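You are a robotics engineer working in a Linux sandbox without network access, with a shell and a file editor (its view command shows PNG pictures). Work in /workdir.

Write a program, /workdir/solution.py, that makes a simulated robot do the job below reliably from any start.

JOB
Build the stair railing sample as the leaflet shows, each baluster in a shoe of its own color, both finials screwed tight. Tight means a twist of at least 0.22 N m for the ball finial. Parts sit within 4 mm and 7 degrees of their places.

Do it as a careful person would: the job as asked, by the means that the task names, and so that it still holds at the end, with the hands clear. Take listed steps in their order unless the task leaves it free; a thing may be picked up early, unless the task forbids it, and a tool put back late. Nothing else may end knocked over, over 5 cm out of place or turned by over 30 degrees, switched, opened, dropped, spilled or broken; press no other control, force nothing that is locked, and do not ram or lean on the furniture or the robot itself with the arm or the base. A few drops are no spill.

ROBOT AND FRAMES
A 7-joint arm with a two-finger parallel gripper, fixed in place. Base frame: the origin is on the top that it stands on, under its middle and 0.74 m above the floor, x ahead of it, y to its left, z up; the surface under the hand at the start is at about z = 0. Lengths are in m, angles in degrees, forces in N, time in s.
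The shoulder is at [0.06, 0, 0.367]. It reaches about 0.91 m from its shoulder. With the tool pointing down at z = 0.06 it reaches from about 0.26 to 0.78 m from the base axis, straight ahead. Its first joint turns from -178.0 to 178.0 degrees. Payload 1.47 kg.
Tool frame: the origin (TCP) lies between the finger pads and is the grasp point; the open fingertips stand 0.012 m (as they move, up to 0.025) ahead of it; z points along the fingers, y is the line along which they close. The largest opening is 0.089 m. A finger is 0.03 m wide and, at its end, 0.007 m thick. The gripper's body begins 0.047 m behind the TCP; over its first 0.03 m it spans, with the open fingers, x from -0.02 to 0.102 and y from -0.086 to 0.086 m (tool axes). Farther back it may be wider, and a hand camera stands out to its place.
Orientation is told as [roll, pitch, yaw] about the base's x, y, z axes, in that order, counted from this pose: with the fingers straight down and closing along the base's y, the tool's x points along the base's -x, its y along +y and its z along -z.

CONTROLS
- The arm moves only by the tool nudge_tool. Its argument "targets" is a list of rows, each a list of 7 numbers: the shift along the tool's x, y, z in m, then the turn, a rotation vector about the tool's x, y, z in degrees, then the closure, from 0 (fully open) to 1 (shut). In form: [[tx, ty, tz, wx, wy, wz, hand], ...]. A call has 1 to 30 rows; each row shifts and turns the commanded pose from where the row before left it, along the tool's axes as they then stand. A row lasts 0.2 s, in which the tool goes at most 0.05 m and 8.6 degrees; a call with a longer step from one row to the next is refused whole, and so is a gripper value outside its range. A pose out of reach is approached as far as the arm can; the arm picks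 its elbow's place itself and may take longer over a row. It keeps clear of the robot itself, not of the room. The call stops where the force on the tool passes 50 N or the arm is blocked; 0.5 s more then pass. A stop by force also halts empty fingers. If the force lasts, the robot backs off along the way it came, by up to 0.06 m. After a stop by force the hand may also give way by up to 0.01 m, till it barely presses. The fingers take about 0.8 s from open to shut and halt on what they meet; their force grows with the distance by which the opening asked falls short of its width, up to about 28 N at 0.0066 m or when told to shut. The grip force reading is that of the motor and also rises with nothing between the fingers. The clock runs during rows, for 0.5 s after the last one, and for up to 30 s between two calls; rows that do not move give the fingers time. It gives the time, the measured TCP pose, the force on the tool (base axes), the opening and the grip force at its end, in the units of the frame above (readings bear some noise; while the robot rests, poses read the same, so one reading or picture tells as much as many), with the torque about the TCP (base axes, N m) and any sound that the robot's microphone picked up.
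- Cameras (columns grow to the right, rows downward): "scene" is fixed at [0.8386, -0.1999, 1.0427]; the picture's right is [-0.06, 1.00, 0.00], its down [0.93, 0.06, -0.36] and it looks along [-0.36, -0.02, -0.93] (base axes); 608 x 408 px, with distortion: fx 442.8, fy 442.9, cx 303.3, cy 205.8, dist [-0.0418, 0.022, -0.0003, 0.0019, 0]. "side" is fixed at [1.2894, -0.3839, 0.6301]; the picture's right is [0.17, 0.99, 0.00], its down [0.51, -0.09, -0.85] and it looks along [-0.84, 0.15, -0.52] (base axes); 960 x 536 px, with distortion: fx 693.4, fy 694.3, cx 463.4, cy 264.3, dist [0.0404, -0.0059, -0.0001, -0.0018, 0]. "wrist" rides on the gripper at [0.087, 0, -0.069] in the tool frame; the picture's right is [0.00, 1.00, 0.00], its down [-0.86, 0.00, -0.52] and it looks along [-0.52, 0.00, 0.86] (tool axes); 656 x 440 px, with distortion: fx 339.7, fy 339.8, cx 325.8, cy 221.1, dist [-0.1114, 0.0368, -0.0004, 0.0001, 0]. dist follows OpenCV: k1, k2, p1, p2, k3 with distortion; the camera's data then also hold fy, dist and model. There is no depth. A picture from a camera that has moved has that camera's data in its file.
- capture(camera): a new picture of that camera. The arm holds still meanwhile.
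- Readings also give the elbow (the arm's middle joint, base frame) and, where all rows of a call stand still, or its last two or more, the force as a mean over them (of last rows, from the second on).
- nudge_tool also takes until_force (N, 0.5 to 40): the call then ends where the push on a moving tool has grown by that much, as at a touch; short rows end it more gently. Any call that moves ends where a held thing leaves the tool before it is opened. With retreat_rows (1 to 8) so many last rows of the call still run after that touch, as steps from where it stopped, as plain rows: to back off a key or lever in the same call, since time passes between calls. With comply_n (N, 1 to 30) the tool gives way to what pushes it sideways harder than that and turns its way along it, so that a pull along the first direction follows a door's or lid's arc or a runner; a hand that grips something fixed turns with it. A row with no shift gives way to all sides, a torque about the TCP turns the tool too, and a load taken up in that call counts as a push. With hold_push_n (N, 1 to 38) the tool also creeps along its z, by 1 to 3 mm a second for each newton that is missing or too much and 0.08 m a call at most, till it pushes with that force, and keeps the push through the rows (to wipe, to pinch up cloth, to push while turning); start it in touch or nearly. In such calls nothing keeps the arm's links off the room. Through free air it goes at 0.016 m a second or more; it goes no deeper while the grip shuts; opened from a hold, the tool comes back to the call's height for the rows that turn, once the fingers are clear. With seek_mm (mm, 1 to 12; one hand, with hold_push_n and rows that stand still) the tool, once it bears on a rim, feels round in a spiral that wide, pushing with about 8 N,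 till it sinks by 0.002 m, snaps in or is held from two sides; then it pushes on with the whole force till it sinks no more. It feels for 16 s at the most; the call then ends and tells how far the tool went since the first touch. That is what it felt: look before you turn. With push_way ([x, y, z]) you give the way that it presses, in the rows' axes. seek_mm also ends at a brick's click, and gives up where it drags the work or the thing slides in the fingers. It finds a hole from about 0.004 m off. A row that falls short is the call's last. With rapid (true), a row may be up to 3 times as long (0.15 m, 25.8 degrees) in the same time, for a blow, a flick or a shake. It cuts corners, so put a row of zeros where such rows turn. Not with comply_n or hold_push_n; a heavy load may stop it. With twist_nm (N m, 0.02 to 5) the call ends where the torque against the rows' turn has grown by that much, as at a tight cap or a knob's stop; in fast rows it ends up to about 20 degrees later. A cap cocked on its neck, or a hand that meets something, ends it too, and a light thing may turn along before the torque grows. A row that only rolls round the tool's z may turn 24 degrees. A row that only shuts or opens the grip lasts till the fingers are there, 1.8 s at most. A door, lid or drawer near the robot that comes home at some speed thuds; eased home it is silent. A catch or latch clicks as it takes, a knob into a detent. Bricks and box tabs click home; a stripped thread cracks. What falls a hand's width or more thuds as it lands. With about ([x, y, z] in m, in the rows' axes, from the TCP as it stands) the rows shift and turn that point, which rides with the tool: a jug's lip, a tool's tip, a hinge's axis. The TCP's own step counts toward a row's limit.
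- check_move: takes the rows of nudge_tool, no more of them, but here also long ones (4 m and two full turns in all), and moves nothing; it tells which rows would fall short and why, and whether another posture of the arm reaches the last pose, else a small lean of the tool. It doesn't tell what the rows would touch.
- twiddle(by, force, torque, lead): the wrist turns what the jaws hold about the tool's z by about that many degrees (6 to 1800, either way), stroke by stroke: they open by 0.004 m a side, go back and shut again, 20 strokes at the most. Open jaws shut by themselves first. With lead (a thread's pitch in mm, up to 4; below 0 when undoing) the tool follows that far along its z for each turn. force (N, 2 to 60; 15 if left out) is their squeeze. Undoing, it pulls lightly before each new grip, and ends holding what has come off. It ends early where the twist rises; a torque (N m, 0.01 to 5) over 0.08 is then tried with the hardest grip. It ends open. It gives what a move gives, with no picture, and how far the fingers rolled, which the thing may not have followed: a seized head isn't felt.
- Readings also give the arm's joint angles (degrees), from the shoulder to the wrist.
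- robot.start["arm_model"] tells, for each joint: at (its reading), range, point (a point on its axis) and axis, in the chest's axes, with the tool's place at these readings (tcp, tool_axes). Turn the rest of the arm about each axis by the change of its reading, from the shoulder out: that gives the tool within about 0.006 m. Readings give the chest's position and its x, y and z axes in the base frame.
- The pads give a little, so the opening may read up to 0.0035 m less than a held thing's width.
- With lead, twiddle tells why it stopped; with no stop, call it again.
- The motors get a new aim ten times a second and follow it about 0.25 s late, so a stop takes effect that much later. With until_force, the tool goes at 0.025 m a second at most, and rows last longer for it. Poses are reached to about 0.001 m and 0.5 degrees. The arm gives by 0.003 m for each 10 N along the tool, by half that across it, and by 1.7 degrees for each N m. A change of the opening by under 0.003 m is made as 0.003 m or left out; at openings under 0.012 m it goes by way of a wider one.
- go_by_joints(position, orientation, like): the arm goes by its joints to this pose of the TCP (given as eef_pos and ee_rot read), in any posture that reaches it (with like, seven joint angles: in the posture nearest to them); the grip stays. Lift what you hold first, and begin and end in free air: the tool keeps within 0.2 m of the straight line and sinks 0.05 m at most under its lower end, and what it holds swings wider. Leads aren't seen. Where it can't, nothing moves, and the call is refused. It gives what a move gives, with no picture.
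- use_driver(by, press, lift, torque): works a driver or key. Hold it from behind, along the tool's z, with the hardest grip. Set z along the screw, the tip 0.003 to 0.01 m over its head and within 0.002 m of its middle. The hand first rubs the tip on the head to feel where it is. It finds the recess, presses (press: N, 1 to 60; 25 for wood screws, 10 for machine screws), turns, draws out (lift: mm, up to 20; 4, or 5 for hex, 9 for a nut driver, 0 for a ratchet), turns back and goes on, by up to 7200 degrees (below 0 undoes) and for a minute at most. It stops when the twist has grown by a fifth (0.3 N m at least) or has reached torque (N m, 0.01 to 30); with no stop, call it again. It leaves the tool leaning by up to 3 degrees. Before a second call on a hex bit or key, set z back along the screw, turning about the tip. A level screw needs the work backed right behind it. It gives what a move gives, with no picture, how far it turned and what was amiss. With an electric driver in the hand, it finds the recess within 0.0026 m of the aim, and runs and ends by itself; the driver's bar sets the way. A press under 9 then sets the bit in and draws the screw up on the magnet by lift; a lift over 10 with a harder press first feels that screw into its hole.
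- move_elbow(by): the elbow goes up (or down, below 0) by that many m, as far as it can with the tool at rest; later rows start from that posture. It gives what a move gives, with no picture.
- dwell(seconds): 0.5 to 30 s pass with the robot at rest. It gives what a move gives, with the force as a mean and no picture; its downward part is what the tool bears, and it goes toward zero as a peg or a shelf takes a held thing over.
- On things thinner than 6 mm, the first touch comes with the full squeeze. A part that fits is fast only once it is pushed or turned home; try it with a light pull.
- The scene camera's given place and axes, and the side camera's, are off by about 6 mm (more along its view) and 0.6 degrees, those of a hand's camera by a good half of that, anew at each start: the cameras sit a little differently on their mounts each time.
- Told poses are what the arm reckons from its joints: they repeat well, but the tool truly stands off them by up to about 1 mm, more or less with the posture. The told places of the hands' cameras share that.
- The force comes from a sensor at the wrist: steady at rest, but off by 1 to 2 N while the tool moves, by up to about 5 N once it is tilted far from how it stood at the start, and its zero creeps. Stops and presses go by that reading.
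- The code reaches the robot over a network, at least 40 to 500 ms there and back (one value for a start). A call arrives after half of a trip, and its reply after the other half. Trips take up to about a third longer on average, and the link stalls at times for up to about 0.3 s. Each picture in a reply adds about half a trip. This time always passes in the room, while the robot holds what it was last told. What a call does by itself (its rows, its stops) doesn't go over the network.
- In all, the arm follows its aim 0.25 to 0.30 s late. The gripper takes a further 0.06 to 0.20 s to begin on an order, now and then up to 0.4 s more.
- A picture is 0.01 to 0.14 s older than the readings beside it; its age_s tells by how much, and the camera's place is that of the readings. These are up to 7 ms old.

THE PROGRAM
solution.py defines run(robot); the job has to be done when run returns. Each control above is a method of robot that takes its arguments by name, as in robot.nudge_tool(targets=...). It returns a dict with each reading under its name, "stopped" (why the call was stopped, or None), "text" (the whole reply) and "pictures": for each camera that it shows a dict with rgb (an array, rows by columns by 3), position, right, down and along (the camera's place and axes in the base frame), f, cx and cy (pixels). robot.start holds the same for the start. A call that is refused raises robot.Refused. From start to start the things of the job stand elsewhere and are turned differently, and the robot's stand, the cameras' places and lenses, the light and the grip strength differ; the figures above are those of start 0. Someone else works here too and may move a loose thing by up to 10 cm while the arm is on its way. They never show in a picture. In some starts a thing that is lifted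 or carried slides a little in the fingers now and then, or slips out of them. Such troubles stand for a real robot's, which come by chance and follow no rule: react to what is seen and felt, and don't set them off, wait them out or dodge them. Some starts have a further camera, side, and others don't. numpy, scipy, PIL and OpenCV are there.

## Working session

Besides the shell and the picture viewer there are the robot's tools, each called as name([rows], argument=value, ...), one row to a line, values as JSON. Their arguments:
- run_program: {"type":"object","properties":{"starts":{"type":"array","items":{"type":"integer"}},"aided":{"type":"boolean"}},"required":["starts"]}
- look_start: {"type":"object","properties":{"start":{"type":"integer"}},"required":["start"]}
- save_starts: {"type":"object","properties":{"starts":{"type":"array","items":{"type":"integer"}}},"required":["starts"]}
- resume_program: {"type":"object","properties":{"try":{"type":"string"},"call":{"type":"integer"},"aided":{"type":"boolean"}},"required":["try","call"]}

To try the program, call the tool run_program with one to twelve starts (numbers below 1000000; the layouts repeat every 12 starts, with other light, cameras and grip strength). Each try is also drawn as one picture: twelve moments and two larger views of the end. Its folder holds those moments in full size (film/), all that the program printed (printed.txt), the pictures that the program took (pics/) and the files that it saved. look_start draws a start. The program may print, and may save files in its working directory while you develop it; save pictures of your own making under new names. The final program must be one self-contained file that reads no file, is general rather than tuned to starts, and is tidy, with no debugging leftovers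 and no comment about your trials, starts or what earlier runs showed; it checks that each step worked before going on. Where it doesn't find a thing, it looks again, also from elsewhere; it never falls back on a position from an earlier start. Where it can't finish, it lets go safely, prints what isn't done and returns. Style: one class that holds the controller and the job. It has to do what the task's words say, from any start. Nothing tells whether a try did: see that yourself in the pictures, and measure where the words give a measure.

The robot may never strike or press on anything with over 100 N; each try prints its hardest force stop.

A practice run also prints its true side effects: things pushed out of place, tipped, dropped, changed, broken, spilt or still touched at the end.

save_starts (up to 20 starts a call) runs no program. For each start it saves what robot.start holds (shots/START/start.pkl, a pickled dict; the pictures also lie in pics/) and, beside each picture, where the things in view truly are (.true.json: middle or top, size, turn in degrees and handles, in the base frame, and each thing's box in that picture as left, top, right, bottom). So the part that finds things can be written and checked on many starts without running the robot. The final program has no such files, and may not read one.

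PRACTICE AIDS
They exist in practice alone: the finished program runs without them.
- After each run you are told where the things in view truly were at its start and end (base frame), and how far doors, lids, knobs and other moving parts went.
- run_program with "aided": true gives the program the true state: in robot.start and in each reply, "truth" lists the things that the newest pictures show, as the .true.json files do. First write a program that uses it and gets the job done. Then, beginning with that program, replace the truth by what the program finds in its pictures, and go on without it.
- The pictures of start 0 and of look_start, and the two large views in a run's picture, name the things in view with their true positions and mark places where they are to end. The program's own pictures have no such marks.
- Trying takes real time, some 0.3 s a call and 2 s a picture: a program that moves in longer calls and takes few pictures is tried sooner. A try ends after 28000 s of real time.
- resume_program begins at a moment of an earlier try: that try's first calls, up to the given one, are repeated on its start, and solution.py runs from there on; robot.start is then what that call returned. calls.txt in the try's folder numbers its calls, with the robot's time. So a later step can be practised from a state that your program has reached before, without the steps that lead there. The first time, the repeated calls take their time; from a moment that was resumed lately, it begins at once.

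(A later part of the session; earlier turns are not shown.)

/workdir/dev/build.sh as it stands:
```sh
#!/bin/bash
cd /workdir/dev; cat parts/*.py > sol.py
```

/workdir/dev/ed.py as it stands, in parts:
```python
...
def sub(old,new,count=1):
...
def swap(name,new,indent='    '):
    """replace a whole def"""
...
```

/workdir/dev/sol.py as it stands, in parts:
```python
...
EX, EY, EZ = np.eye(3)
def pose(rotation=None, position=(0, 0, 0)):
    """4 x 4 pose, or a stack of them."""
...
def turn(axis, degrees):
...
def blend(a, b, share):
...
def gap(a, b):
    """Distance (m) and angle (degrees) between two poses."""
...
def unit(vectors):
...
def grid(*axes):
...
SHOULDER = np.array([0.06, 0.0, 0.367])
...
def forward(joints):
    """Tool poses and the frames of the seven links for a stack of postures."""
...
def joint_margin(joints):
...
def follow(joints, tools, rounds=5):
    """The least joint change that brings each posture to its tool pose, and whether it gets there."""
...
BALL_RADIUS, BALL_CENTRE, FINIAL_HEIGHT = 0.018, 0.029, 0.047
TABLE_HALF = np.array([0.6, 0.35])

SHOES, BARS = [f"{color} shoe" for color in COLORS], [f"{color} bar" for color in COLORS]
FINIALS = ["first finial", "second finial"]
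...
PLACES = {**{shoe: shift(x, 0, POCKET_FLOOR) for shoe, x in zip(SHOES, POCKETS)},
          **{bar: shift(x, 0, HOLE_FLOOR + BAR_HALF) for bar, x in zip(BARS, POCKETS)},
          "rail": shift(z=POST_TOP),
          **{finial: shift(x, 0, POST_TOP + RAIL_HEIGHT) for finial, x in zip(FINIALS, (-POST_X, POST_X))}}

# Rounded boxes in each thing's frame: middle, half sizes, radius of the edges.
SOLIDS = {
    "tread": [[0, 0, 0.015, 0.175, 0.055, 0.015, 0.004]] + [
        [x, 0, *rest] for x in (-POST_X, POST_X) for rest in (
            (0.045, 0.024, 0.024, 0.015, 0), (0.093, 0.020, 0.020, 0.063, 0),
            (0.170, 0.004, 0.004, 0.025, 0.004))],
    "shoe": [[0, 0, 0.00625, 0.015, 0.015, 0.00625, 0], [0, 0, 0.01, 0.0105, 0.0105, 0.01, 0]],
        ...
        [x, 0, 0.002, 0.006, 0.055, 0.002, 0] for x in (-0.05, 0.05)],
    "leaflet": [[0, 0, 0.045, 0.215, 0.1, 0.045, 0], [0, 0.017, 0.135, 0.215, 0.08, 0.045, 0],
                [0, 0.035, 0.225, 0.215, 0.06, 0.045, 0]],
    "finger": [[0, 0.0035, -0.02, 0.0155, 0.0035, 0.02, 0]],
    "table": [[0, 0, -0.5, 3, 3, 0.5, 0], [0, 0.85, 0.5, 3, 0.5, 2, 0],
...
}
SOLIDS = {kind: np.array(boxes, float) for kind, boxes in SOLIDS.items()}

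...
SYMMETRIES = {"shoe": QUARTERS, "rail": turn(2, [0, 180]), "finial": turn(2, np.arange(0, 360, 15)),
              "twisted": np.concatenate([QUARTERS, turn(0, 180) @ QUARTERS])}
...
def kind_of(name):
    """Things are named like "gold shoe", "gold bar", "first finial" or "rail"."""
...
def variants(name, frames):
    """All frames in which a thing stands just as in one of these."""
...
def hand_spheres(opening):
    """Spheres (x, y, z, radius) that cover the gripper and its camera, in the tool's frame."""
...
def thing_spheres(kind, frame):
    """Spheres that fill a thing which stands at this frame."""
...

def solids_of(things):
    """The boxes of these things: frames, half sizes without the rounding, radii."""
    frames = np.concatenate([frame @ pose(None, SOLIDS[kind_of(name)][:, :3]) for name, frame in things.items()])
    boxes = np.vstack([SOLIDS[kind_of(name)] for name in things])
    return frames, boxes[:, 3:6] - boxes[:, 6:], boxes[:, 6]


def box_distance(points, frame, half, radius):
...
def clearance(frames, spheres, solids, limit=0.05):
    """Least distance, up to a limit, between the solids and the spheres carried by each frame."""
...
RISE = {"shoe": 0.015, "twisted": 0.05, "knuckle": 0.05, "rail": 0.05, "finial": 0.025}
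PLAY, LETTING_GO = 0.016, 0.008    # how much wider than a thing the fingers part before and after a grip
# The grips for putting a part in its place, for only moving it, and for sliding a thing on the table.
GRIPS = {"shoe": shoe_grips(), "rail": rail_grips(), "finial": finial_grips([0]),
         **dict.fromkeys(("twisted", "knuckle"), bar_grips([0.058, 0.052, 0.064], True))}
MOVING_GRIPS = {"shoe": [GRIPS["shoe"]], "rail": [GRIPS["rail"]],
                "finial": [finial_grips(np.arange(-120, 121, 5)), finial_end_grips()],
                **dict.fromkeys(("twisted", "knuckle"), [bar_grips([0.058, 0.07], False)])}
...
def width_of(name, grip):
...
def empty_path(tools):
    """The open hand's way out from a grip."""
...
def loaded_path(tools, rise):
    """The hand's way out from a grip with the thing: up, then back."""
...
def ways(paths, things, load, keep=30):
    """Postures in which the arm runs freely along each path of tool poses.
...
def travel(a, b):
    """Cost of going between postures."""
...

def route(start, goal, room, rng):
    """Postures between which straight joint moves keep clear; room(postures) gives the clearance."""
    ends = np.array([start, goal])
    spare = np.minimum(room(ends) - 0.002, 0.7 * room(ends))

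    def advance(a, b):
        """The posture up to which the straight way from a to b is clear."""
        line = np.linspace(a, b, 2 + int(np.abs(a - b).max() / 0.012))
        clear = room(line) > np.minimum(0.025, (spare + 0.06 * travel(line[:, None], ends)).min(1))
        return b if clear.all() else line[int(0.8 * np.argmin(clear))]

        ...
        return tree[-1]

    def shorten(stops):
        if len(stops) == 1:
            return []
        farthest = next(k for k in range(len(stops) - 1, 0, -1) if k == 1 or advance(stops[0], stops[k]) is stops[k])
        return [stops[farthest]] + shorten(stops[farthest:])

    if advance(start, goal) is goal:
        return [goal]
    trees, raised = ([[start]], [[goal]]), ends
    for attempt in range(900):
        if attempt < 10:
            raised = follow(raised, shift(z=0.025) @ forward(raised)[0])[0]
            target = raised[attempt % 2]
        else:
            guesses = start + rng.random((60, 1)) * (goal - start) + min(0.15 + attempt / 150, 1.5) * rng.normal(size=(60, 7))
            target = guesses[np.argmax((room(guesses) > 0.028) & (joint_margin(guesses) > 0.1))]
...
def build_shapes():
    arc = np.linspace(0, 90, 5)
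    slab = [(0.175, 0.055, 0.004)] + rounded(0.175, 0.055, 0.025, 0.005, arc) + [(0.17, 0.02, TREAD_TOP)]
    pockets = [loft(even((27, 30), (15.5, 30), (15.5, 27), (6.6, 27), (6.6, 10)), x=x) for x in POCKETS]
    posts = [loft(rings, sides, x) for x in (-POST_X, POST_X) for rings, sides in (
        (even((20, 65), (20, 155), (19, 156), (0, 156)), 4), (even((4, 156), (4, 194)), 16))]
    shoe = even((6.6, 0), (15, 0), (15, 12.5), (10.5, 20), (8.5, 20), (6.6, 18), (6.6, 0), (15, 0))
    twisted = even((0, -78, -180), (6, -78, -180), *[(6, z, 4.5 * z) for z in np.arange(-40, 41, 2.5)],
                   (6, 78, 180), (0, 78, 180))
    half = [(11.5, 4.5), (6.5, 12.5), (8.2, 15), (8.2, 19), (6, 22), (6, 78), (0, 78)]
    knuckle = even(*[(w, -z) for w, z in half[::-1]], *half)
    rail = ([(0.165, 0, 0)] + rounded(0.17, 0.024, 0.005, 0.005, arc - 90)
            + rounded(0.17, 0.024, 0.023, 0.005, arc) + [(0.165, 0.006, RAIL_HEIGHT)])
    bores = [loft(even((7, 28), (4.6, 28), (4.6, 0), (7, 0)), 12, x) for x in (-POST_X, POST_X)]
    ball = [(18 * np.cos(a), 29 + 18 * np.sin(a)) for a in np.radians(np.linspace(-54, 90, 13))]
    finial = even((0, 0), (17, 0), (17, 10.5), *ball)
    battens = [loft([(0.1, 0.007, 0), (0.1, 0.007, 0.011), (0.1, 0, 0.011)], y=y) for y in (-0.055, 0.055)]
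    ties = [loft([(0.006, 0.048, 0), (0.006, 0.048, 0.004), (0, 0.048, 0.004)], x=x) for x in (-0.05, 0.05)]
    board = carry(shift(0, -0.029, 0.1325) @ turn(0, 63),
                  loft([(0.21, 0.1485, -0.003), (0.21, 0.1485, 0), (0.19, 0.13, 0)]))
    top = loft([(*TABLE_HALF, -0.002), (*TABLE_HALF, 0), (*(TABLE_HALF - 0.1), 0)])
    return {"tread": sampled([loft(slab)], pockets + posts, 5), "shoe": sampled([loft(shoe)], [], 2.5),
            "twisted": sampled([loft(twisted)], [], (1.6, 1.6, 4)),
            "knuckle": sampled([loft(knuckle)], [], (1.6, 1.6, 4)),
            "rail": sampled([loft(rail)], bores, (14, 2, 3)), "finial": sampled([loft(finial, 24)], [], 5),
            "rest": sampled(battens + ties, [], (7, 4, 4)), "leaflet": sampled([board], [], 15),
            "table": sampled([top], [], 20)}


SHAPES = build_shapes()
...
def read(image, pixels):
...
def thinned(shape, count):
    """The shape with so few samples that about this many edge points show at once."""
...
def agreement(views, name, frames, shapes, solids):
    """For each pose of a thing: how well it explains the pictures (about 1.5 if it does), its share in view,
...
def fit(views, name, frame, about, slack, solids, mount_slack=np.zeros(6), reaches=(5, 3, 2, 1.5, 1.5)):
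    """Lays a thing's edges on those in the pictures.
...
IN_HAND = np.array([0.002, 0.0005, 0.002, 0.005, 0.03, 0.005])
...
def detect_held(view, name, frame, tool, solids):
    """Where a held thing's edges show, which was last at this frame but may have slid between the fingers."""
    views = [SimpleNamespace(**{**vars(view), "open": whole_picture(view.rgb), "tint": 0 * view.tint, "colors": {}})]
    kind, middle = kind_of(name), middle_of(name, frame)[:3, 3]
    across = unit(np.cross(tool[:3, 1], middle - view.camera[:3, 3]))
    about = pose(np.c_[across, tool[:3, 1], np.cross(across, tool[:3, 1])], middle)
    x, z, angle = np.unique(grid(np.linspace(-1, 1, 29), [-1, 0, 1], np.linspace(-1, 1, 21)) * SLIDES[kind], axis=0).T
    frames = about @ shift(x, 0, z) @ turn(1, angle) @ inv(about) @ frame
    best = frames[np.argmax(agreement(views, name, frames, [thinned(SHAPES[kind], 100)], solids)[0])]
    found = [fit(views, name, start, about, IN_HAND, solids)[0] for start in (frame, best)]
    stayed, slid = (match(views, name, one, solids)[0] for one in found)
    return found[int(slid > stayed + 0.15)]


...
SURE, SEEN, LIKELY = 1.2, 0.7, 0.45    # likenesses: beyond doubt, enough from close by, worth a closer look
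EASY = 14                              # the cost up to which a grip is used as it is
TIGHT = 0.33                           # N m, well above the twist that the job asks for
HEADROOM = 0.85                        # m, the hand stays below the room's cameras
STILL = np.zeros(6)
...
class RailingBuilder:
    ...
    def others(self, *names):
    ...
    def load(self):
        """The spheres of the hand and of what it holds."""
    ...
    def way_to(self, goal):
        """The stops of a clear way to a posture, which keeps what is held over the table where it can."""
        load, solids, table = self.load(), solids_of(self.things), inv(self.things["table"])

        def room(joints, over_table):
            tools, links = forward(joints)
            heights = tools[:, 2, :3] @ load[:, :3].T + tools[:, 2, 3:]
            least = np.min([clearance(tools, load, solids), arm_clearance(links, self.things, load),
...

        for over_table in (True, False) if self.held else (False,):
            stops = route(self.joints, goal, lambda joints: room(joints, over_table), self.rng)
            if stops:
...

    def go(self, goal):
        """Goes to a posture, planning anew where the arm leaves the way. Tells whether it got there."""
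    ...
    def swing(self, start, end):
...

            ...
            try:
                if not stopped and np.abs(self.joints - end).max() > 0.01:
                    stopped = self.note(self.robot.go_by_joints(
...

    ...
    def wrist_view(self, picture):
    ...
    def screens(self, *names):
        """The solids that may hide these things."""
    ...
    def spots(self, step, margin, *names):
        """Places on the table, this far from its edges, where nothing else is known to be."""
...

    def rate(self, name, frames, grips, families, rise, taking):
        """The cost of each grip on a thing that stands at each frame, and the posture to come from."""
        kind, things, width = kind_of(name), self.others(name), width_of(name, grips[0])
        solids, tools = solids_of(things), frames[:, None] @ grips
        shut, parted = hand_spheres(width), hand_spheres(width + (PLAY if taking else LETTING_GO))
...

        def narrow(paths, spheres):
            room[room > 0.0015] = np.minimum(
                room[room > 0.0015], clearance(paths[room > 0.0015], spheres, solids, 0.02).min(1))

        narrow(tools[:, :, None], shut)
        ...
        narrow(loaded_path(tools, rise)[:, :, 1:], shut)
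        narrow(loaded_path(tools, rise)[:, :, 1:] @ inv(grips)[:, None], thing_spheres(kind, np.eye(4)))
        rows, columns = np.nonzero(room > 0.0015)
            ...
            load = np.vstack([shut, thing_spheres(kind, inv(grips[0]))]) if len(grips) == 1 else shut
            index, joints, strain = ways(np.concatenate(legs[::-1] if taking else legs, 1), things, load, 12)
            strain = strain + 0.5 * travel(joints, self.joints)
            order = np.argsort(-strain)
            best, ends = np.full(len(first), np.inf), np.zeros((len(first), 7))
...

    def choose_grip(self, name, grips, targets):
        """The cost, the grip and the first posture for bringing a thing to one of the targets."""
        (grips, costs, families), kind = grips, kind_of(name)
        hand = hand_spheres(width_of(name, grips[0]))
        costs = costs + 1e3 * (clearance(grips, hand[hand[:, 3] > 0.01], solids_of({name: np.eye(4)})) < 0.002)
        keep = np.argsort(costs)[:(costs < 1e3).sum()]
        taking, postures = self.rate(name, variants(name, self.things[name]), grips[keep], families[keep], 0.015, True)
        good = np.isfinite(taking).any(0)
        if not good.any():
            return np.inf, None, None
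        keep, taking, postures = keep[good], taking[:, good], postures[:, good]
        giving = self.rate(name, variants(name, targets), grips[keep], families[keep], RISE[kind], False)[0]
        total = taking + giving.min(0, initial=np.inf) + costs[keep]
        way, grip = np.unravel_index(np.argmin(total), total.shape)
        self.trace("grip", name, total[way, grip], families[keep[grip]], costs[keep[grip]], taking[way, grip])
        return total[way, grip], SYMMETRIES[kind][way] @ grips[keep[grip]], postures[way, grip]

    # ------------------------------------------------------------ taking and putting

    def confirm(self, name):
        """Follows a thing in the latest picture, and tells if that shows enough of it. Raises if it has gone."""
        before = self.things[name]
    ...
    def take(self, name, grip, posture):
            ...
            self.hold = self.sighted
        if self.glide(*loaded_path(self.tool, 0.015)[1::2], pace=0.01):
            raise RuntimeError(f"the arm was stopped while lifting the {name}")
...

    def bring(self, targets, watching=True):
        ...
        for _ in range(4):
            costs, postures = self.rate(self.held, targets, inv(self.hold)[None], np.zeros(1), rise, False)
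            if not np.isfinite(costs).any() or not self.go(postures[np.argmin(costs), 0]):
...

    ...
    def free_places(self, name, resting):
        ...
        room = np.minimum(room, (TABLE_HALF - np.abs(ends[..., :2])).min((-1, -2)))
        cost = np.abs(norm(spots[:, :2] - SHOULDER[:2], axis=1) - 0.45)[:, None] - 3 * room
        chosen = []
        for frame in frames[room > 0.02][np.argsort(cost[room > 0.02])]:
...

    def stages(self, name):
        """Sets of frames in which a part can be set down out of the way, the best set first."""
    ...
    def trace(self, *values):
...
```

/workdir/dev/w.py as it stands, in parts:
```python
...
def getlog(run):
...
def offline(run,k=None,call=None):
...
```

```bash
cd /workdir/dev && cat > k14.py <<'EOF'
import sys
from w import *
import sol,glob,os,time
M=sol.match;rec=[]
def m(*a): r=M(*a);rec.append(r[0]);return r
sol.match=m
out=[]
for d in sorted(glob.glob('/workdir/runs/024*')):
    run=os.path.basename(d);L=getlog(run);ks=[k for k,l in enumerate(L) if l['held'] and kind_of(l['held'])=='shoe']
    b,_=offline(run,ks[0]);row=[]
    for k in ks:
        l=L[k]
        if k-1 not in ks: H=l['hold'];row.append([l['held'][:3],k])
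        b.things,b.held,b.hold,b.tool,b.opening,b.width=dict(l['things']),l['held'],H,l['tool'],l['opening'],.03;v=b.wrist_view(l['p'])
        F=b.tool@b.hold;G=detect_held(v,b.held,F,b.tool,b.screens(b.held));row[-1].append('%.2f'%rec[-2]+('/%.2f@%.0f'%(rec[-1],gap(F,G)[1]) if rec[-1]>rec[-2]+.08 else ''))
    print(run,*[' '.join(map(str,r))+' |' for r in row if r[0]=='bla' or '/' in str(r)])
EOF
export OMP_NUM_THREADS=1; python k14.py; cat > k15.py <<'EOF'
from w import *
b,L=offline('024_start23',call=106);n='gold shoe';g,c,f=GRIPS['shoe'];print(b.things[n][:3,2])
hand=hand_spheres(.03);ok=clearance(g,hand[hand[:,3]>.01],solids_of({n:np.eye(4)}))>=.002
print('take',sorted(set(f[ok&np.isfinite(b.rate(n,variants(n,b.things[n]),g,f,.015,True)[0].min(0))].tolist())))
t=list(b.stages(n))[1];print(len(t),t[0])
print('give',sorted(set(f[ok&np.isfinite(b.rate(n,variants(n,t),g,f,.015,False)[0].min(0))].tolist())))
EOF
python k15.py
```

```text
024_start10 bla 23 0.92 0.94 | bla 28 0.74 0.86 0.69 0.71 0.59 |
024_start13 bla 14 0.77 0.82 0.73 0.65 0.57 |
024_start21 bla 13 0.72/0.93@31 0.68/0.85@31 | bla 19 0.61/0.89@30 0.69/0.77@0 | bla 24 0.69/0.77@0 0.75 1.01 0.96 0.95 | bla 30 0.56 0.72 0.66 0.63 0.56 | bla 36 0.69 0.77 0.75 0.70 0.59 |
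024_start23 bla 11 0.74 0.91 0.88 0.80 0.67 |
024_start6 bla 11 0.69 0.84 0.88 0.85 0.78 | bla 17 0.82 0.89 0.62/0.82@7 0.66/0.89@6 0.62/0.84@7 0.64/0.87@6 0.61/0.76@3 0.49/0.68@9 |
[-0.  0. -1.]
take []
6 [[ 0.    -0.     1.    -0.098]
 [ 1.     0.    -0.     0.336]
 [ 0.     1.     0.     0.015]
 [ 0.     0.     0.     1.   ]]
give [-136.0, -128.0, -120.0, -112.0, -104.0, -96.0, -88.0, -80.0, -72.0, -64.0, -56.0, -48.0, -40.0, -32.0, -24.0, 48.0, 56.0, 64.0, 72.0, 80.0, 88.0, 96.0, 104.0, 112.0, 120.0, 128.0, 136.0, 144.0, 152.0]
```

```bash
cd /workdir/dev && cat > /tmp/e1.py <<'EOF'
from ed import *
sub('''    best = frames[np.argmax(agreement(views, name, frames, [thinned(SHAPES[kind], 100)], solids)[0])]
    found = [fit(views, name, start, about, IN_HAND, solids)[0] for start in (frame, best)]
''','''    doubt = 0.09 + 0.009 * np.abs(angle)
    best = np.argmax(agreement(views, name, frames, [thinned(SHAPES[kind], 100)], solids)[0] - doubt)
    found = [fit(views, name, start, about, IN_HAND, solids)[0] for start in (frame, frames[best])]
''')
sub("slid > stayed + 0.15","slid > stayed + doubt[best]")
sub('''    "leaflet": [[0, 0, 0.045, 0.215, 0.1, 0.045, 0], [0, 0.017, 0.135, 0.215, 0.08, 0.045, 0],
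                [0, 0.035, 0.225, 0.215, 0.06, 0.045, 0]],
''','''    "leaflet": [[0, -0.011, 0.1235, 0.215, 0.155, 0.028, 0, LEAFLET_SLOPE], [0, 0.05, 0.09, 0.215, 0.05, 0.09, 0]],
''')
sub("# Rounded boxes in each thing's frame: middle, half sizes, radius of the edges.","# Rounded boxes in each thing's frame: middle, half sizes, radius of the edges[, degrees of slope].")
sub("np.array(boxes, float) for kind","np.array([(*box, 0)[:8] for box in boxes], float) for kind")
sub("TABLE_HALF = np.array([0.6, 0.35])\n","TABLE_HALF, LEAFLET_SLOPE = np.array([0.6, 0.35]), 63\n")
sub("@ turn(0, 63),","@ turn(0, LEAFLET_SLOPE),")
swap('solids_of','''
def solids_of(things):
    """The boxes of these things: frames, half sizes without the rounding, radii."""
    frames = np.array([frame for name, frame in things.items() for _ in SOLIDS[kind_of(name)]])
    boxes = np.vstack([SOLIDS[kind_of(name)] for name in things])
    return frames @ pose(None, boxes[:, :3]) @ turn(0, boxes[:, 7]), boxes[:, 3:6] - boxes[:, 6:7], boxes[:, 6]
''',indent='')
sub('''        def narrow(paths, spheres):
            room[room > 0.0015] = np.minimum(
                room[room > 0.0015], clearance(paths[room > 0.0015], spheres, solids, 0.02).min(1))
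''','''        def narrow(paths, spheres, allowance=0.0):
            free = room > 0.0015
            room[free] = np.minimum(room[free], clearance(paths[free], spheres, solids, 0.02).min(1) + allowance)
''')
sub('''@ inv(grips)[:, None], thing_spheres(kind, np.eye(4)))''','''@ inv(grips)[:, None], thing_spheres(kind, np.eye(4)), 0.009 * taking)''')
sub('''def route(start, goal, room, rng):
    """Postures between which straight joint moves keep clear; room(postures) gives the clearance."""
''','''def arches(start, goal):
    """Series of postures that take the tool to the goal without swaying it, over higher and higher arches."""
    shares = np.linspace(0, 1, 4 + int(np.abs(goal - start).max() / 0.4))
    straight = np.array([blend(forward(start)[0], forward(goal)[0], share) for share in shares])
    outward = unit((straight[:, :3, 3] - SHOULDER) * [1, 1, 0])
    for rise, wide in sorted(grid(np.arange(0, 0.25, 0.04), [0, 0.06, 0.12]), key=sum):
        tools = pose(None, (1 - (2 * shares[:, None] - 1) ** 4) * (rise * EZ + wide * outward)) @ straight
        stops, there = follow(np.linspace(start, goal, len(shares)), tools, 8)
        if there.all() and joint_margin(stops[1:-1]).min() > 0.08 and np.abs(np.diff(stops, axis=0)).max() < 0.9:
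            yield list(stops)


def route(start, goal, room, rng, steady):
    """Postures between which straight joint moves keep clear; room(postures) gives the clearance."""
''')
sub('''    if advance(start, goal) is goal:
''','''    for stops in arches(start, goal) if steady else ():
        if all(advance(a, b) is b for a, b in zip(stops, stops[1:])):
            return stops[1:]
    if advance(start, goal) is goal:
''')
sub("room(joints, over_table), self.rng)","room(joints, over_table), self.rng, self.held)")
sub("np.abs(self.joints - end).max() > 0.01:","np.abs(self.joints - end).max() > (0.06 if self.held else 0.002):")
sub('''        cost = np.abs(norm(spots[:, :2] - SHOULDER[:2], axis=1) - 0.45)[:, None] - 3 * room
''','''        awkward = np.maximum(np.abs(norm(spots[:, :2] - SHOULDER[:2], axis=1) - 0.42) - 0.1, 0)
        cost = (2 * awkward + 0.5 * norm(spots - self.things.get(name, self.tool)[:3, 3], axis=1))[:, None] - 3 * room
''')
EOF
PYTHONPATH=. python /tmp/e1.py && sh build.sh; export OMP_NUM_THREADS=1; python k15.py | grep take; cat > k16.py <<'EOF'
from w import *
import sol,time,sys
A=sol.arches;cnt=[0]
def arches(a,b):
    cnt[0]=0
    for s in A(a,b): cnt[0]+=1;yield s
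    cnt[0]=-cnt[0]
sol.arches=arches
for run in sys.argv[1:]:
    S=pickle.load(open(f'/workdir/runs/{run}/snaps.pkl','rb'));o=[];done=set()
    for call in S:
        b,L=offline(run,call=call);b.trace=lambda *a:0;n=list(PLACES)[len(b.placed)]
        if b.held or n in done or n not in b.things: continue
        done.add(n)
        for grips,T in ([(MOVING_GRIPS['finial'][0],next(b.stages(n)))] if n in FINIALS else [])+[(GRIPS[kind_of(n)],b.things['tread']@PLACES[n])]:
            c,g,q=b.choose_grip(n,grips,T)
            if c>20: break
            F=b.things.pop(n);b.held,b.hold,b.opening=n,inv(g),width_of(n,g);b.tool=loaded_path(F@g,.015)[-1];b.joints=follow(q[None],b.tool[None],8)[0][0]
            V=variants(n,T);cs,ps=b.rate(n,V,g[None],np.zeros(1),RISE[kind_of(n)],False);k=np.argmin(cs);t=time.time();st=b.way_to(ps[k,0]);t=time.time()-t
            Q=np.vstack([np.linspace(x,y,8) for x,y in zip([b.joints]+st,st)]);P=forward(Q)[0]
            o.append('%s a%d n%d L%.2f z%.2f tilt%.0f %.1fs'%(n,cnt[0],len(st),norm(np.diff(P[:,:3,3],axis=0),axis=1).sum(),P[:,2,3].max(),np.degrees(np.arccos((P@b.hold)[:,2,2].min())),t))
            b.things[n]=V[k];b.held=None;b.joints=st[-1]
    print(run,' | '.join(o))
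EOF
(python k16.py 024_start10 024_start21 >/tmp/a.txt 2>&1 &); python k16.py 024_start6 024_start13; sleep 20; cat /tmp/a.txt
```

```text
take [-160.0, -152.0, -144.0, -136.0, -128.0, 152.0, 160.0]
024_start6 gold shoe a3 n8 L0.31 z0.14 tilt0 0.1s | silver shoe a2 n4 L0.16 z0.16 tilt0 0.0s | copper shoe a1 n6 L0.18 z0.13 tilt0 0.0s | gold bar a0 n2 L0.61 z0.35 tilt95 0.4s | silver bar a0 n3 L0.92 z0.43 tilt180 0.8s | first finial a-21 n2 L0.24 z0.17 tilt88 0.3s | first finial a1 n5 L0.53 z0.30 tilt0 0.0s | second finial a2 n8 L0.14 z0.14 tilt88 0.1s | second finial a1 n10 L0.31 z0.30 tilt2 0.1s
024_start13 black shoe a2 n4 L0.28 z0.16 tilt0 0.0s | gold shoe a2 n4 L0.30 z0.16 tilt0 0.0s | silver shoe a10 n5 L0.52 z0.28 tilt1 0.1s | copper shoe a1 n9 L0.25 z0.13 tilt0 0.1s | silver bar a0 n2 L0.81 z0.54 tilt180 0.6s | rail a2 n4 L0.24 z0.29 tilt0 0.0s | first finial a2 n7 L0.12 z0.14 tilt88 0.1s | first finial a1 n5 L0.39 z0.30 tilt0 0.0s | second finial a0 n2 L0.04 z0.12 tilt88 0.1s | second finial a-4 n3 L0.51 z0.30 tilt25 0.6s
024_start10 black shoe a0 n2 L1.04 z0.45 tilt86 0.2s | gold shoe a5 n5 L0.39 z0.16 tilt0 0.1s | silver shoe a-15 n2 L0.56 z0.25 tilt26 0.6s | copper shoe a0 n5 L1.66 z0.35 tilt91 1.3s | gold bar a0 n1 L0.38 z0.23 tilt93 0.1s | silver bar a0 n2 L0.51 z0.23 tilt92 0.1s | copper bar a0 n2 L0.41 z0.23 tilt93 0.1s | rail a0 n2 L1.00 z0.37 tilt76 0.6s
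024_start21 black shoe a2 n9 L0.47 z0.18 tilt2 0.1s | gold shoe a0 n1 L0.78 z0.29 tilt66 0.1s | silver shoe a2 n4 L0.19 z0.16 tilt0 0.0s | copper shoe a3 n4 L0.27 z0.13 tilt0 0.1s | black bar a6 n11 L0.40 z0.22 tilt90 0.2s | gold bar a8 n6 L0.41 z0.27 tilt180 0.1s | silver bar a9 n6 L0.52 z0.24 tilt180 0.2s | copper bar a2 n6 L0.36 z0.24 tilt180 0.1s | rail a1 n5 L0.33 z0.29 tilt1 0.0s
```

```bash
cd /workdir/dev && cat > /tmp/e1.py <<'EOF'
from ed import *
sub('''    def rate(self, name, frames, grips, families, rise, taking):
        """The cost of each grip on a thing that stands at each frame, and the posture to come from."""
        kind, things, width = kind_of(name), self.others(name), width_of(name, grips[0])
''','''    def rate(self, name, frames, grips, families, taking, other_end=None):
        """The cost of each grip on a thing that stands at each frame, and the posture to come from.

        Given the posture at the other end of the carrying, postures near that one are preferred.
        """
        kind, things, width = kind_of(name), self.others(name), width_of(name, grips[0])
        rise = LIFT if taking else RISE[kind]
''')
sub('''            strain = strain + 0.5 * travel(joints, self.joints)
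            order''','''            strain += 0.3 * travel(joints, self.joints) + (0 if other_end is None else travel(joints, other_end))
            order''')
swap('choose_grip','''
    def choose_grip(self, name, grips, targets):
        """The cost, the grip and the first posture for bringing a thing to one of the targets."""
        (grips, costs, families), frames = grips, variants(name, self.things[name])
        hand = hand_spheres(width_of(name, grips[0]))
        costs = costs + 1e3 * (clearance(grips, hand[hand[:, 3] > 0.01], solids_of({name: np.eye(4)})) < 0.002)
        keep = np.argsort(costs)[:(costs < 1e3).sum()]
        taking = self.rate(name, frames, grips[keep], families[keep], True)[0].min(0)
        keep, taking = keep[np.isfinite(taking)], taking[np.isfinite(taking)]
        if not len(keep) or not len(targets):
            return np.inf, None, None
        giving, ends = self.rate(name, variants(name, targets), grips[keep], families[keep], False)
        total = taking + giving + costs[keep]
        for end, best in np.column_stack(np.unravel_index(np.argsort(total, None)[:6], total.shape)):
            grip = grips[keep[best]]
            again, postures = self.rate(name, frames, grip[None], np.zeros(1), True, ends[end, best])
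            if np.isfinite(again).any():
                self.trace("grip", name, total[end, best], families[keep[best]], costs[keep[best]], taking[best])
                return total[end, best], SYMMETRIES[kind_of(name)][again.argmin()] @ grip, postures[again.argmin(), 0]
        return np.inf, None, None
''')
sub("np.zeros(1), rise, False)","np.zeros(1), False, self.joints)")
sub("loaded_path(self.tool, 0.015)","loaded_path(self.tool, LIFT)")
sub("PLAY, LETTING_GO =","LIFT = 0.015                       # how far a thing is lifted straight up when it is taken\nPLAY, LETTING_GO =")
sub("EASY = 14   ","EASY = 13   ")
EOF
PYTHONPATH=. python /tmp/e1.py && sh build.sh; export OMP_NUM_THREADS=1; sed -i 's/RISE\[kind_of(n)\],False)/False,b.joints)/; s/o.append(.%s a%d/cnt[0]>0 and o.append(".") or cnt[0]<=0 and o.append('"'"'%s a%d/' k16.py
(python k16.py 024_start10 024_start21 >/tmp/a.txt 2>&1 &); python k16.py 024_start6 024_start13; sleep 20; cat /tmp/a.txt
```

```text
024_start6 . | . | . | . | silver bar a0 n3 L0.92 z0.43 tilt180 1.0s | first finial a-21 n2 L0.24 z0.17 tilt88 0.4s | first finial a0 n2 L0.99 z0.42 tilt78 1.3s | . | second finial a0 n2 L0.52 z0.30 tilt32 0.4s
024_start13 . | . | silver shoe a0 n2 L0.62 z0.16 tilt39 0.1s | . | black bar a0 n2 L0.61 z0.43 tilt92 0.9s | silver bar a0 n2 L0.83 z0.55 tilt180 0.8s | . | . | . | second finial a0 n2 L0.04 z0.12 tilt88 0.1s | .
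024_start10 . | gold shoe a-14 n2 L0.54 z0.29 tilt13 0.6s | . | copper shoe a0 n3 L0.52 z0.15 tilt36 0.7s | gold bar a0 n1 L0.38 z0.23 tilt93 0.1s | silver bar a0 n2 L0.51 z0.23 tilt92 0.1s | copper bar a0 n2 L0.41 z0.23 tilt93 0.1s | rail a0 n2 L1.00 z0.37 tilt76 0.8s
024_start21 . | . | . | . | . | . | . | . | .
```

```bash
cd /workdir/dev && python - <<'EOF'
from ed import *
sub('''            index, joints, strain = ways(np.concatenate(legs[::-1] if taking else legs, 1), things, load, 12)
''','''            paths = np.concatenate(legs[::-1] if taking else legs, 1)
            index, joints, strain = ways(paths, things, load, 12 if other_end is None else 200)
''')
EOF
sh build.sh; export OMP_NUM_THREADS=1
(python k16.py 024_start10 >/tmp/a.txt 2>&1 &); time python k16.py 024_start6 024_start13; cat /tmp/a.txt
```

```text
024_start6 . | . | . | . | silver bar a0 n3 L0.92 z0.43 tilt180 1.0s | first finial a-21 n2 L0.24 z0.17 tilt88 0.4s | first finial a0 n2 L0.99 z0.42 tilt78 1.3s | . | second finial a0 n2 L0.59 z0.30 tilt37 0.4s
024_start13 . | . | . | . | black bar a0 n2 L0.61 z0.43 tilt92 0.9s | silver bar a0 n2 L0.83 z0.55 tilt180 0.8s | . | . | . | second finial a0 n2 L0.04 z0.12 tilt88 0.1s | .
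024_start10 . | gold shoe a-14 n2 L0.54 z0.29 tilt13 0.6s | . | copper shoe a0 n3 L0.52 z0.15 tilt36 0.7s | gold bar a0 n1 L0.38 z0.23 tilt93 0.1s | silver bar a0 n2 L0.51 z0.23 tilt92 0.1s | copper bar a0 n2 L0.41 z0.23 tilt93 0.1s | rail a0 n2 L1.00 z0.37 tilt76 0.7s
real	0m30.212s
user	0m29.758s
sys	0m0.396s
```

```bash
cd /workdir/dev && sed 's/            b.things\[n\]=V\[k\]/            cnt[0]<=0 and print(n,np.degrees(q).round(),np.degrees(st[-1]).round(),b.tool[:3,3],np.sort(cs.ravel())[:3],c)\n&/' k16.py > k17.py; OMP_NUM_THREADS=1 python k17.py 024_start6 024_start10 | grep -v "^024" | tr -s ' '
```

```text
silver bar [ 1. 50. -14. 88. -3. 27. -137.] [ 27. 42. -20. 95. -29. 102. 145.] [ 0.734 -0.16 0.109] [4.777 5.766 inf] 11.25869111835247
first finial [ 76. 87. -77. 82. 56. 110. 136.] [ 76. 77. -78. 120. 75. 118. -12.] [0.444 0.188 0.09 ] [3.761 3.799 3.862] 9.362066988527566
first finial [ 92. 50. -74. 139. -110. -52. -19.] [ 34. 50. -84. 97. 50. 81. -33.] [0.315 0.181 0.106] [5.742 5.742 5.756] 6.701217897995987
second finial [125. -63. -95. 155. -82. 63. -54.] [ 72. 38. -111. 131. -142. -70. -49.] [0.285 0.207 0.106] [6.255 6.26 6.264] 7.316102877961873
gold shoe [ 45. 68. -77. 125. -109. -71. -61.] [ -5. 66. -90. 151. -111. -69. -94.] [ 0.388 -0.052 0.108] [4.733 6.424 7.818] 9.869814647377865
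copper shoe [ 39. 37. -63. 132. 42. 56. -29.] [ 31. -29. -92. 154. 152. -29. -68.] [ 0.394 -0.147 0.107] [7.021 inf inf] 12.067697636956634
gold bar [ 29. -60. -120. 93. -57. 82. 4.] [ 57. -71. -105. 101. -33. 132. -139.] [-0.125 -0.478 0.109] [3.693 inf inf] 9.996143527132986
silver bar [ 29. -64. -120. 85. -59. 85. -2.] [ 60. -80. -99. 103. -31. 131. -126.] [-0.177 -0.489 0.109] [3.679 inf inf] 10.071307336925848
copper bar [ 24. -77. -100. 103. -71. 96. 23.] [ 65. -82. -98. 104. -28. 127. -119.] [-0.025 -0.456 0.109] [3.757 inf inf] 9.841137681056757
rail [ 25. -63. -108. 117. -61. 66. -111.] [ 7. -53. -57. 143. 145. -72. 121.] [ 0.071 -0.461 0.104] [6.099 6.153] 7.235474604193475
```

```bash
cd /workdir/dev && python - <<'EOF'
from ed import *
sub('''def arches(start, goal):''','''def sway(a, b):
    """Cost of carrying a thing between postures: the more the tool tilts and strays on the way, the higher."""
    stray = forward((a + b) / 2)[0] - (forward(a)[0] + forward(b)[0]) / 2
    return travel(a, b) + norm(stray[..., :3, :], axis=-2) @ [0, 1, 5, 10]


def arches(start, goal):''')
sub("else travel(joints, other_end))","else sway(joints, other_end))")
EOF
sh build.sh; export OMP_NUM_THREADS=1
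(python k16.py 024_start10 024_start21 >/tmp/a.txt 2>&1 &); python k16.py 024_start6 024_start13; sleep 8; cat /tmp/a.txt
```

```text
024_start6 . | . | . | gold bar a0 n2 L0.60 z0.35 tilt97 0.5s | silver bar a0 n2 L0.85 z0.53 tilt180 0.9s | first finial a-21 n2 L0.51 z0.25 tilt88 0.4s | . | . | .
024_start13 . | . | . | . | black bar a0 n2 L1.15 z0.65 tilt93 0.9s | silver bar a0 n2 L0.80 z0.54 tilt180 0.7s | . | . | . | . | .
024_start10 . | gold shoe a-14 n2 L0.54 z0.29 tilt13 0.5s | silver shoe a-17 n2 L0.56 z0.25 tilt26 0.8s | copper shoe a-19 n2 L0.42 z0.28 tilt7 0.3s | gold bar a0 n1 L0.37 z0.23 tilt93 0.1s | silver bar a0 n1 L0.48 z0.23 tilt92 0.1s | copper bar a0 n1 L0.39 z0.23 tilt94 0.1s | .
024_start21 . | . | . | . | . | . | . | . | .
```

```bash
cd /workdir/dev && cat > /tmp/e1.py <<'EOF'
from ed import *
swap('rate','''
    def elbow_room(self, name, frames, grips, taking):
        """For a thing at each frame and each grip: the room that hand and thing have on the way in and out."""
        kind, width, solids = kind_of(name), width_of(name, grips[0]), solids_of(self.others(name))
        tools = frames[:, None] @ grips
        loaded = loaded_path(tools, LIFT if taking else RISE[kind])
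        room = np.where(tools[..., 2, 2] < 0.05, 0.02, 0)
        for paths, spheres, allowance in (
                (loaded[:, :, :1], hand_spheres(width), 0),
                (empty_path(tools), hand_spheres(width + (PLAY if taking else LETTING_GO)), 0),
                (loaded[:, :, 1:], hand_spheres(width), 0),
                (loaded[:, :, 1:] @ inv(grips)[:, None], thing_spheres(kind, np.eye(4)), 0.009 * taking)):
            free = room > ROOM
            room[free] = np.minimum(room[free], clearance(paths[free], spheres, solids, 0.02).min(1) + allowance)
        return room

    def reaches(self, name, tools, load, taking, keep):
        """The arm's ways to take or put a thing at these tool poses: index, the posture to come from, cost."""
        legs = empty_path(tools), loaded_path(tools, LIFT if taking else RISE[kind_of(name)])
        index, joints, strain = ways(np.concatenate(legs[::-1] if taking else legs, 1), self.others(name), load, keep)
        return index, joints, strain + 0.2 * travel(joints, self.joints)

    def rate(self, name, frames, grips, families, taking):
        """The cost of each grip on a thing at the best of these frames; grips of one family share their postures."""
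        room, costs = self.elbow_room(name, frames, grips, taking), np.full(len(grips), np.inf)
        rows, columns = np.nonzero(room > ROOM)
        _, first, group = np.unique(np.c_[rows, families[columns]], axis=0, return_index=True, return_inverse=True)
        index, _, strain = self.reaches(name, frames[rows[first]] @ grips[columns[first]],
                                        hand_spheres(width_of(name, grips[0])), taking, 12)
        best = np.full(len(first), np.inf)
        np.minimum.at(best, index, strain)
        np.minimum.at(costs, columns, best[group.ravel()] + 0.004 / room[rows, columns])
        return costs

    def options(self, name, frames, grip, taking):
        """Some good ways to use one grip on a thing at one of these frames: index, the posture to come from, cost."""
        room = self.elbow_room(name, frames, grip[None], taking)[:, 0]
        free = np.flatnonzero(room > ROOM)
        load = np.vstack([hand_spheres(width_of(name, grip)), thing_spheres(kind_of(name), inv(grip))])
        index, joints, strain = self.reaches(name, frames[free] @ grip, load, taking, 2000 // (len(free) + 1))
        costs = strain + 0.004 / room[free[index]]
        good = np.flatnonzero(costs < costs.min(initial=99) + 4)
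        good = self.rng.permutation(good)[:250]
        return free[index[good]], joints[good], costs[good]
''')
swap('choose_grip','''
    def choose_grip(self, name, grips, targets):
        """The cost, the grip and the first posture for bringing a thing to one of the targets."""
        (grips, costs, families), sides = grips, [variants(name, self.things[name]), variants(name, targets)]
        hand = hand_spheres(width_of(name, grips[0]))
        fitting = clearance(grips, hand[hand[:, 3] > 0.01], solids_of({name: np.eye(4)})) > 0.002
        costs = np.where(fitting, costs, np.inf)
        for frames, taking in zip(sides, (True, False)):
            left = np.isfinite(costs)
            if left.any():
                costs[left] += self.rate(name, frames, grips[left], families[left], taking)
        for best in np.argsort(costs)[:min(np.isfinite(costs).sum(), 6)]:
            way, starts, first = self.options(name, sides[0], grips[best], True)
            _, ends, second = self.options(name, sides[1], grips[best], False)
            if len(starts) and len(ends):
                start = np.argmin(first + (second + sway(starts[:, None], ends)).min(1))
                self.trace("grip", name, costs[best], families[best])
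                return costs[best], SYMMETRIES[kind_of(name)][way[start]] @ grips[best], starts[start]
        return np.inf, None, None
''')
sub('''            costs, postures = self.rate(self.held, targets, inv(self.hold)[None], np.zeros(1), False, self.joints)
            if not np.isfinite(costs).any() or not self.go(postures[np.argmin(costs), 0]):
                break
            target, planned, views = targets[np.argmin(costs)], self.hold, []
''','''            index, ends, costs = self.options(self.held, targets, inv(self.hold), False)
            costs = costs + sway(self.joints, ends)
            if not len(index) or not self.go(ends[np.argmin(costs)]):
                continue
            target, planned, views = targets[index[np.argmin(costs)]], self.hold, []
''')
sub("HEADROOM = 0.85 ","ROOM = 0.0015                          # m, the least gap that a grip leaves to other things\nHEADROOM = 0.85 ")
EOF
PYTHONPATH=. python /tmp/e1.py && sh build.sh; export OMP_NUM_THREADS=1
python - <<'EOF'
s=open('k16.py').read()
s=s.replace("cs,ps=b.rate(n,V,g[None],np.zeros(1),False,b.joints);k=np.argmin(cs);t=time.time();st=b.way_to(ps[k,0])","ix,ps,cs=b.options(n,V,g,False);j=np.argmin(cs+sway(b.joints,ps));k=ix[j];t=time.time();st=b.way_to(ps[j])")
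open('k16.py','w').write(s)
EOF
(python k16.py 024_start10 024_start21 >/tmp/a.txt 2>&1 &); time python k16.py 024_start6 024_start13; sleep 8; cat /tmp/a.txt
```

```text
024_start6 . | . | . | gold bar a0 n2 L0.40 z0.23 tilt90 0.9s | silver bar a0 n2 L1.06 z0.65 tilt180 1.0s | first finial a-21 n2 L0.45 z0.20 tilt88 0.5s | . | . | .
024_start13 . | . | . | . | black bar a0 n2 L0.73 z0.37 tilt118 1.1s | silver bar a0 n3 L0.73 z0.50 tilt180 1.2s | . | first finial a-18 n3 L1.04 z0.47 tilt88 6.4s | . | second finial a0 n2 L0.04 z0.12 tilt88 0.1s | .
024_start10 . | . | silver shoe a-17 n2 L0.62 z0.29 tilt28 0.6s | copper shoe a-19 n2 L0.42 z0.28 tilt7 0.4s | gold bar a0 n1 L0.37 z0.23 tilt93 0.1s | silver bar a0 n1 L0.48 z0.23 tilt92 0.1s | copper bar a0 n1 L0.39 z0.23 tilt94 0.1s | .
024_start21 . | . | . | . | . | . | . | . | .
real	0m39.238s
user	0m38.568s
sys	0m0.551s
```

```bash
cd /workdir; cat solution.py; ls dev dev/parts; wc -l dev/parts/*.py; cat dev/build.sh
```

```text
import sys;sys.path.insert(0,'/workdir/dev')
from dbg import *
import traceback
def run(robot):
    sol.print=lambda t:None if t.startswith('Trouble') else print(t[:60])
    b=Dev(robot)
    try: b.build()
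    except Exception as e: print(traceback.format_exc()[-900:])
    finally: b.dump();say('END cpu %.0f'%time.process_time())
dev:
__pycache__
b1.py
b2.py
b3.py
b4.py
bench.pkl
build.sh
common.py
d1.py
d2.py
d3.py
d4.py
dbg.py
e1.py
e2.py
e3.py
ed.py
explib.py
h1.py
h2.py
h3.py
h4.py
k1.py
k10.py
k11.py
k12.py
k13.py
k14.py
k15.py
k16.py
k17.py
k2.py
k3.py
k4.py
k5.py
k6.py
k7.py
k8.py
k9.py
kin0.py
lay.py
lg.sh
m1.py
m2.py
m3.py
m4.py
p1.py
p2.py
p3.py
p4.py
parts
parts_022
parts_old
sh.py
show.py
sol.py
st.py
state_a.pkl
state_b.pkl
state_c.pkl
state_d.pkl
state_e.pkl
state_f.pkl
state_g.pkl
t1.py
t2.py
t3.py
t4.py
t5.py
t6.py
t7.py
v1.py
v2.py
v3.py
v4.py
v5.py
v6.py
v7.py
v8.py
v9.py
w.py
x2.pkl

dev/parts:
00_head.py
10_geom.py
20_kin.py
30_shapes.py
40_plan.py
50_vision.py
60_control.py
65_find.py
70_handle.py
80_job.py
99_run.py
   12 dev/parts/00_head.py
   75 dev/parts/10_geom.py
   81 dev/parts/20_kin.py
  147 dev/parts/30_shapes.py
  200 dev/parts/40_plan.py
  469 dev/parts/50_vision.py
  224 dev/parts/60_control.py
  114 dev/parts/65_find.py
  331 dev/parts/70_handle.py
  179 dev/parts/80_job.py
    4 dev/parts/99_run.py
 1836 total
#!/bin/bash
cd /workdir/dev; cat parts/*.py > sol.py
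```

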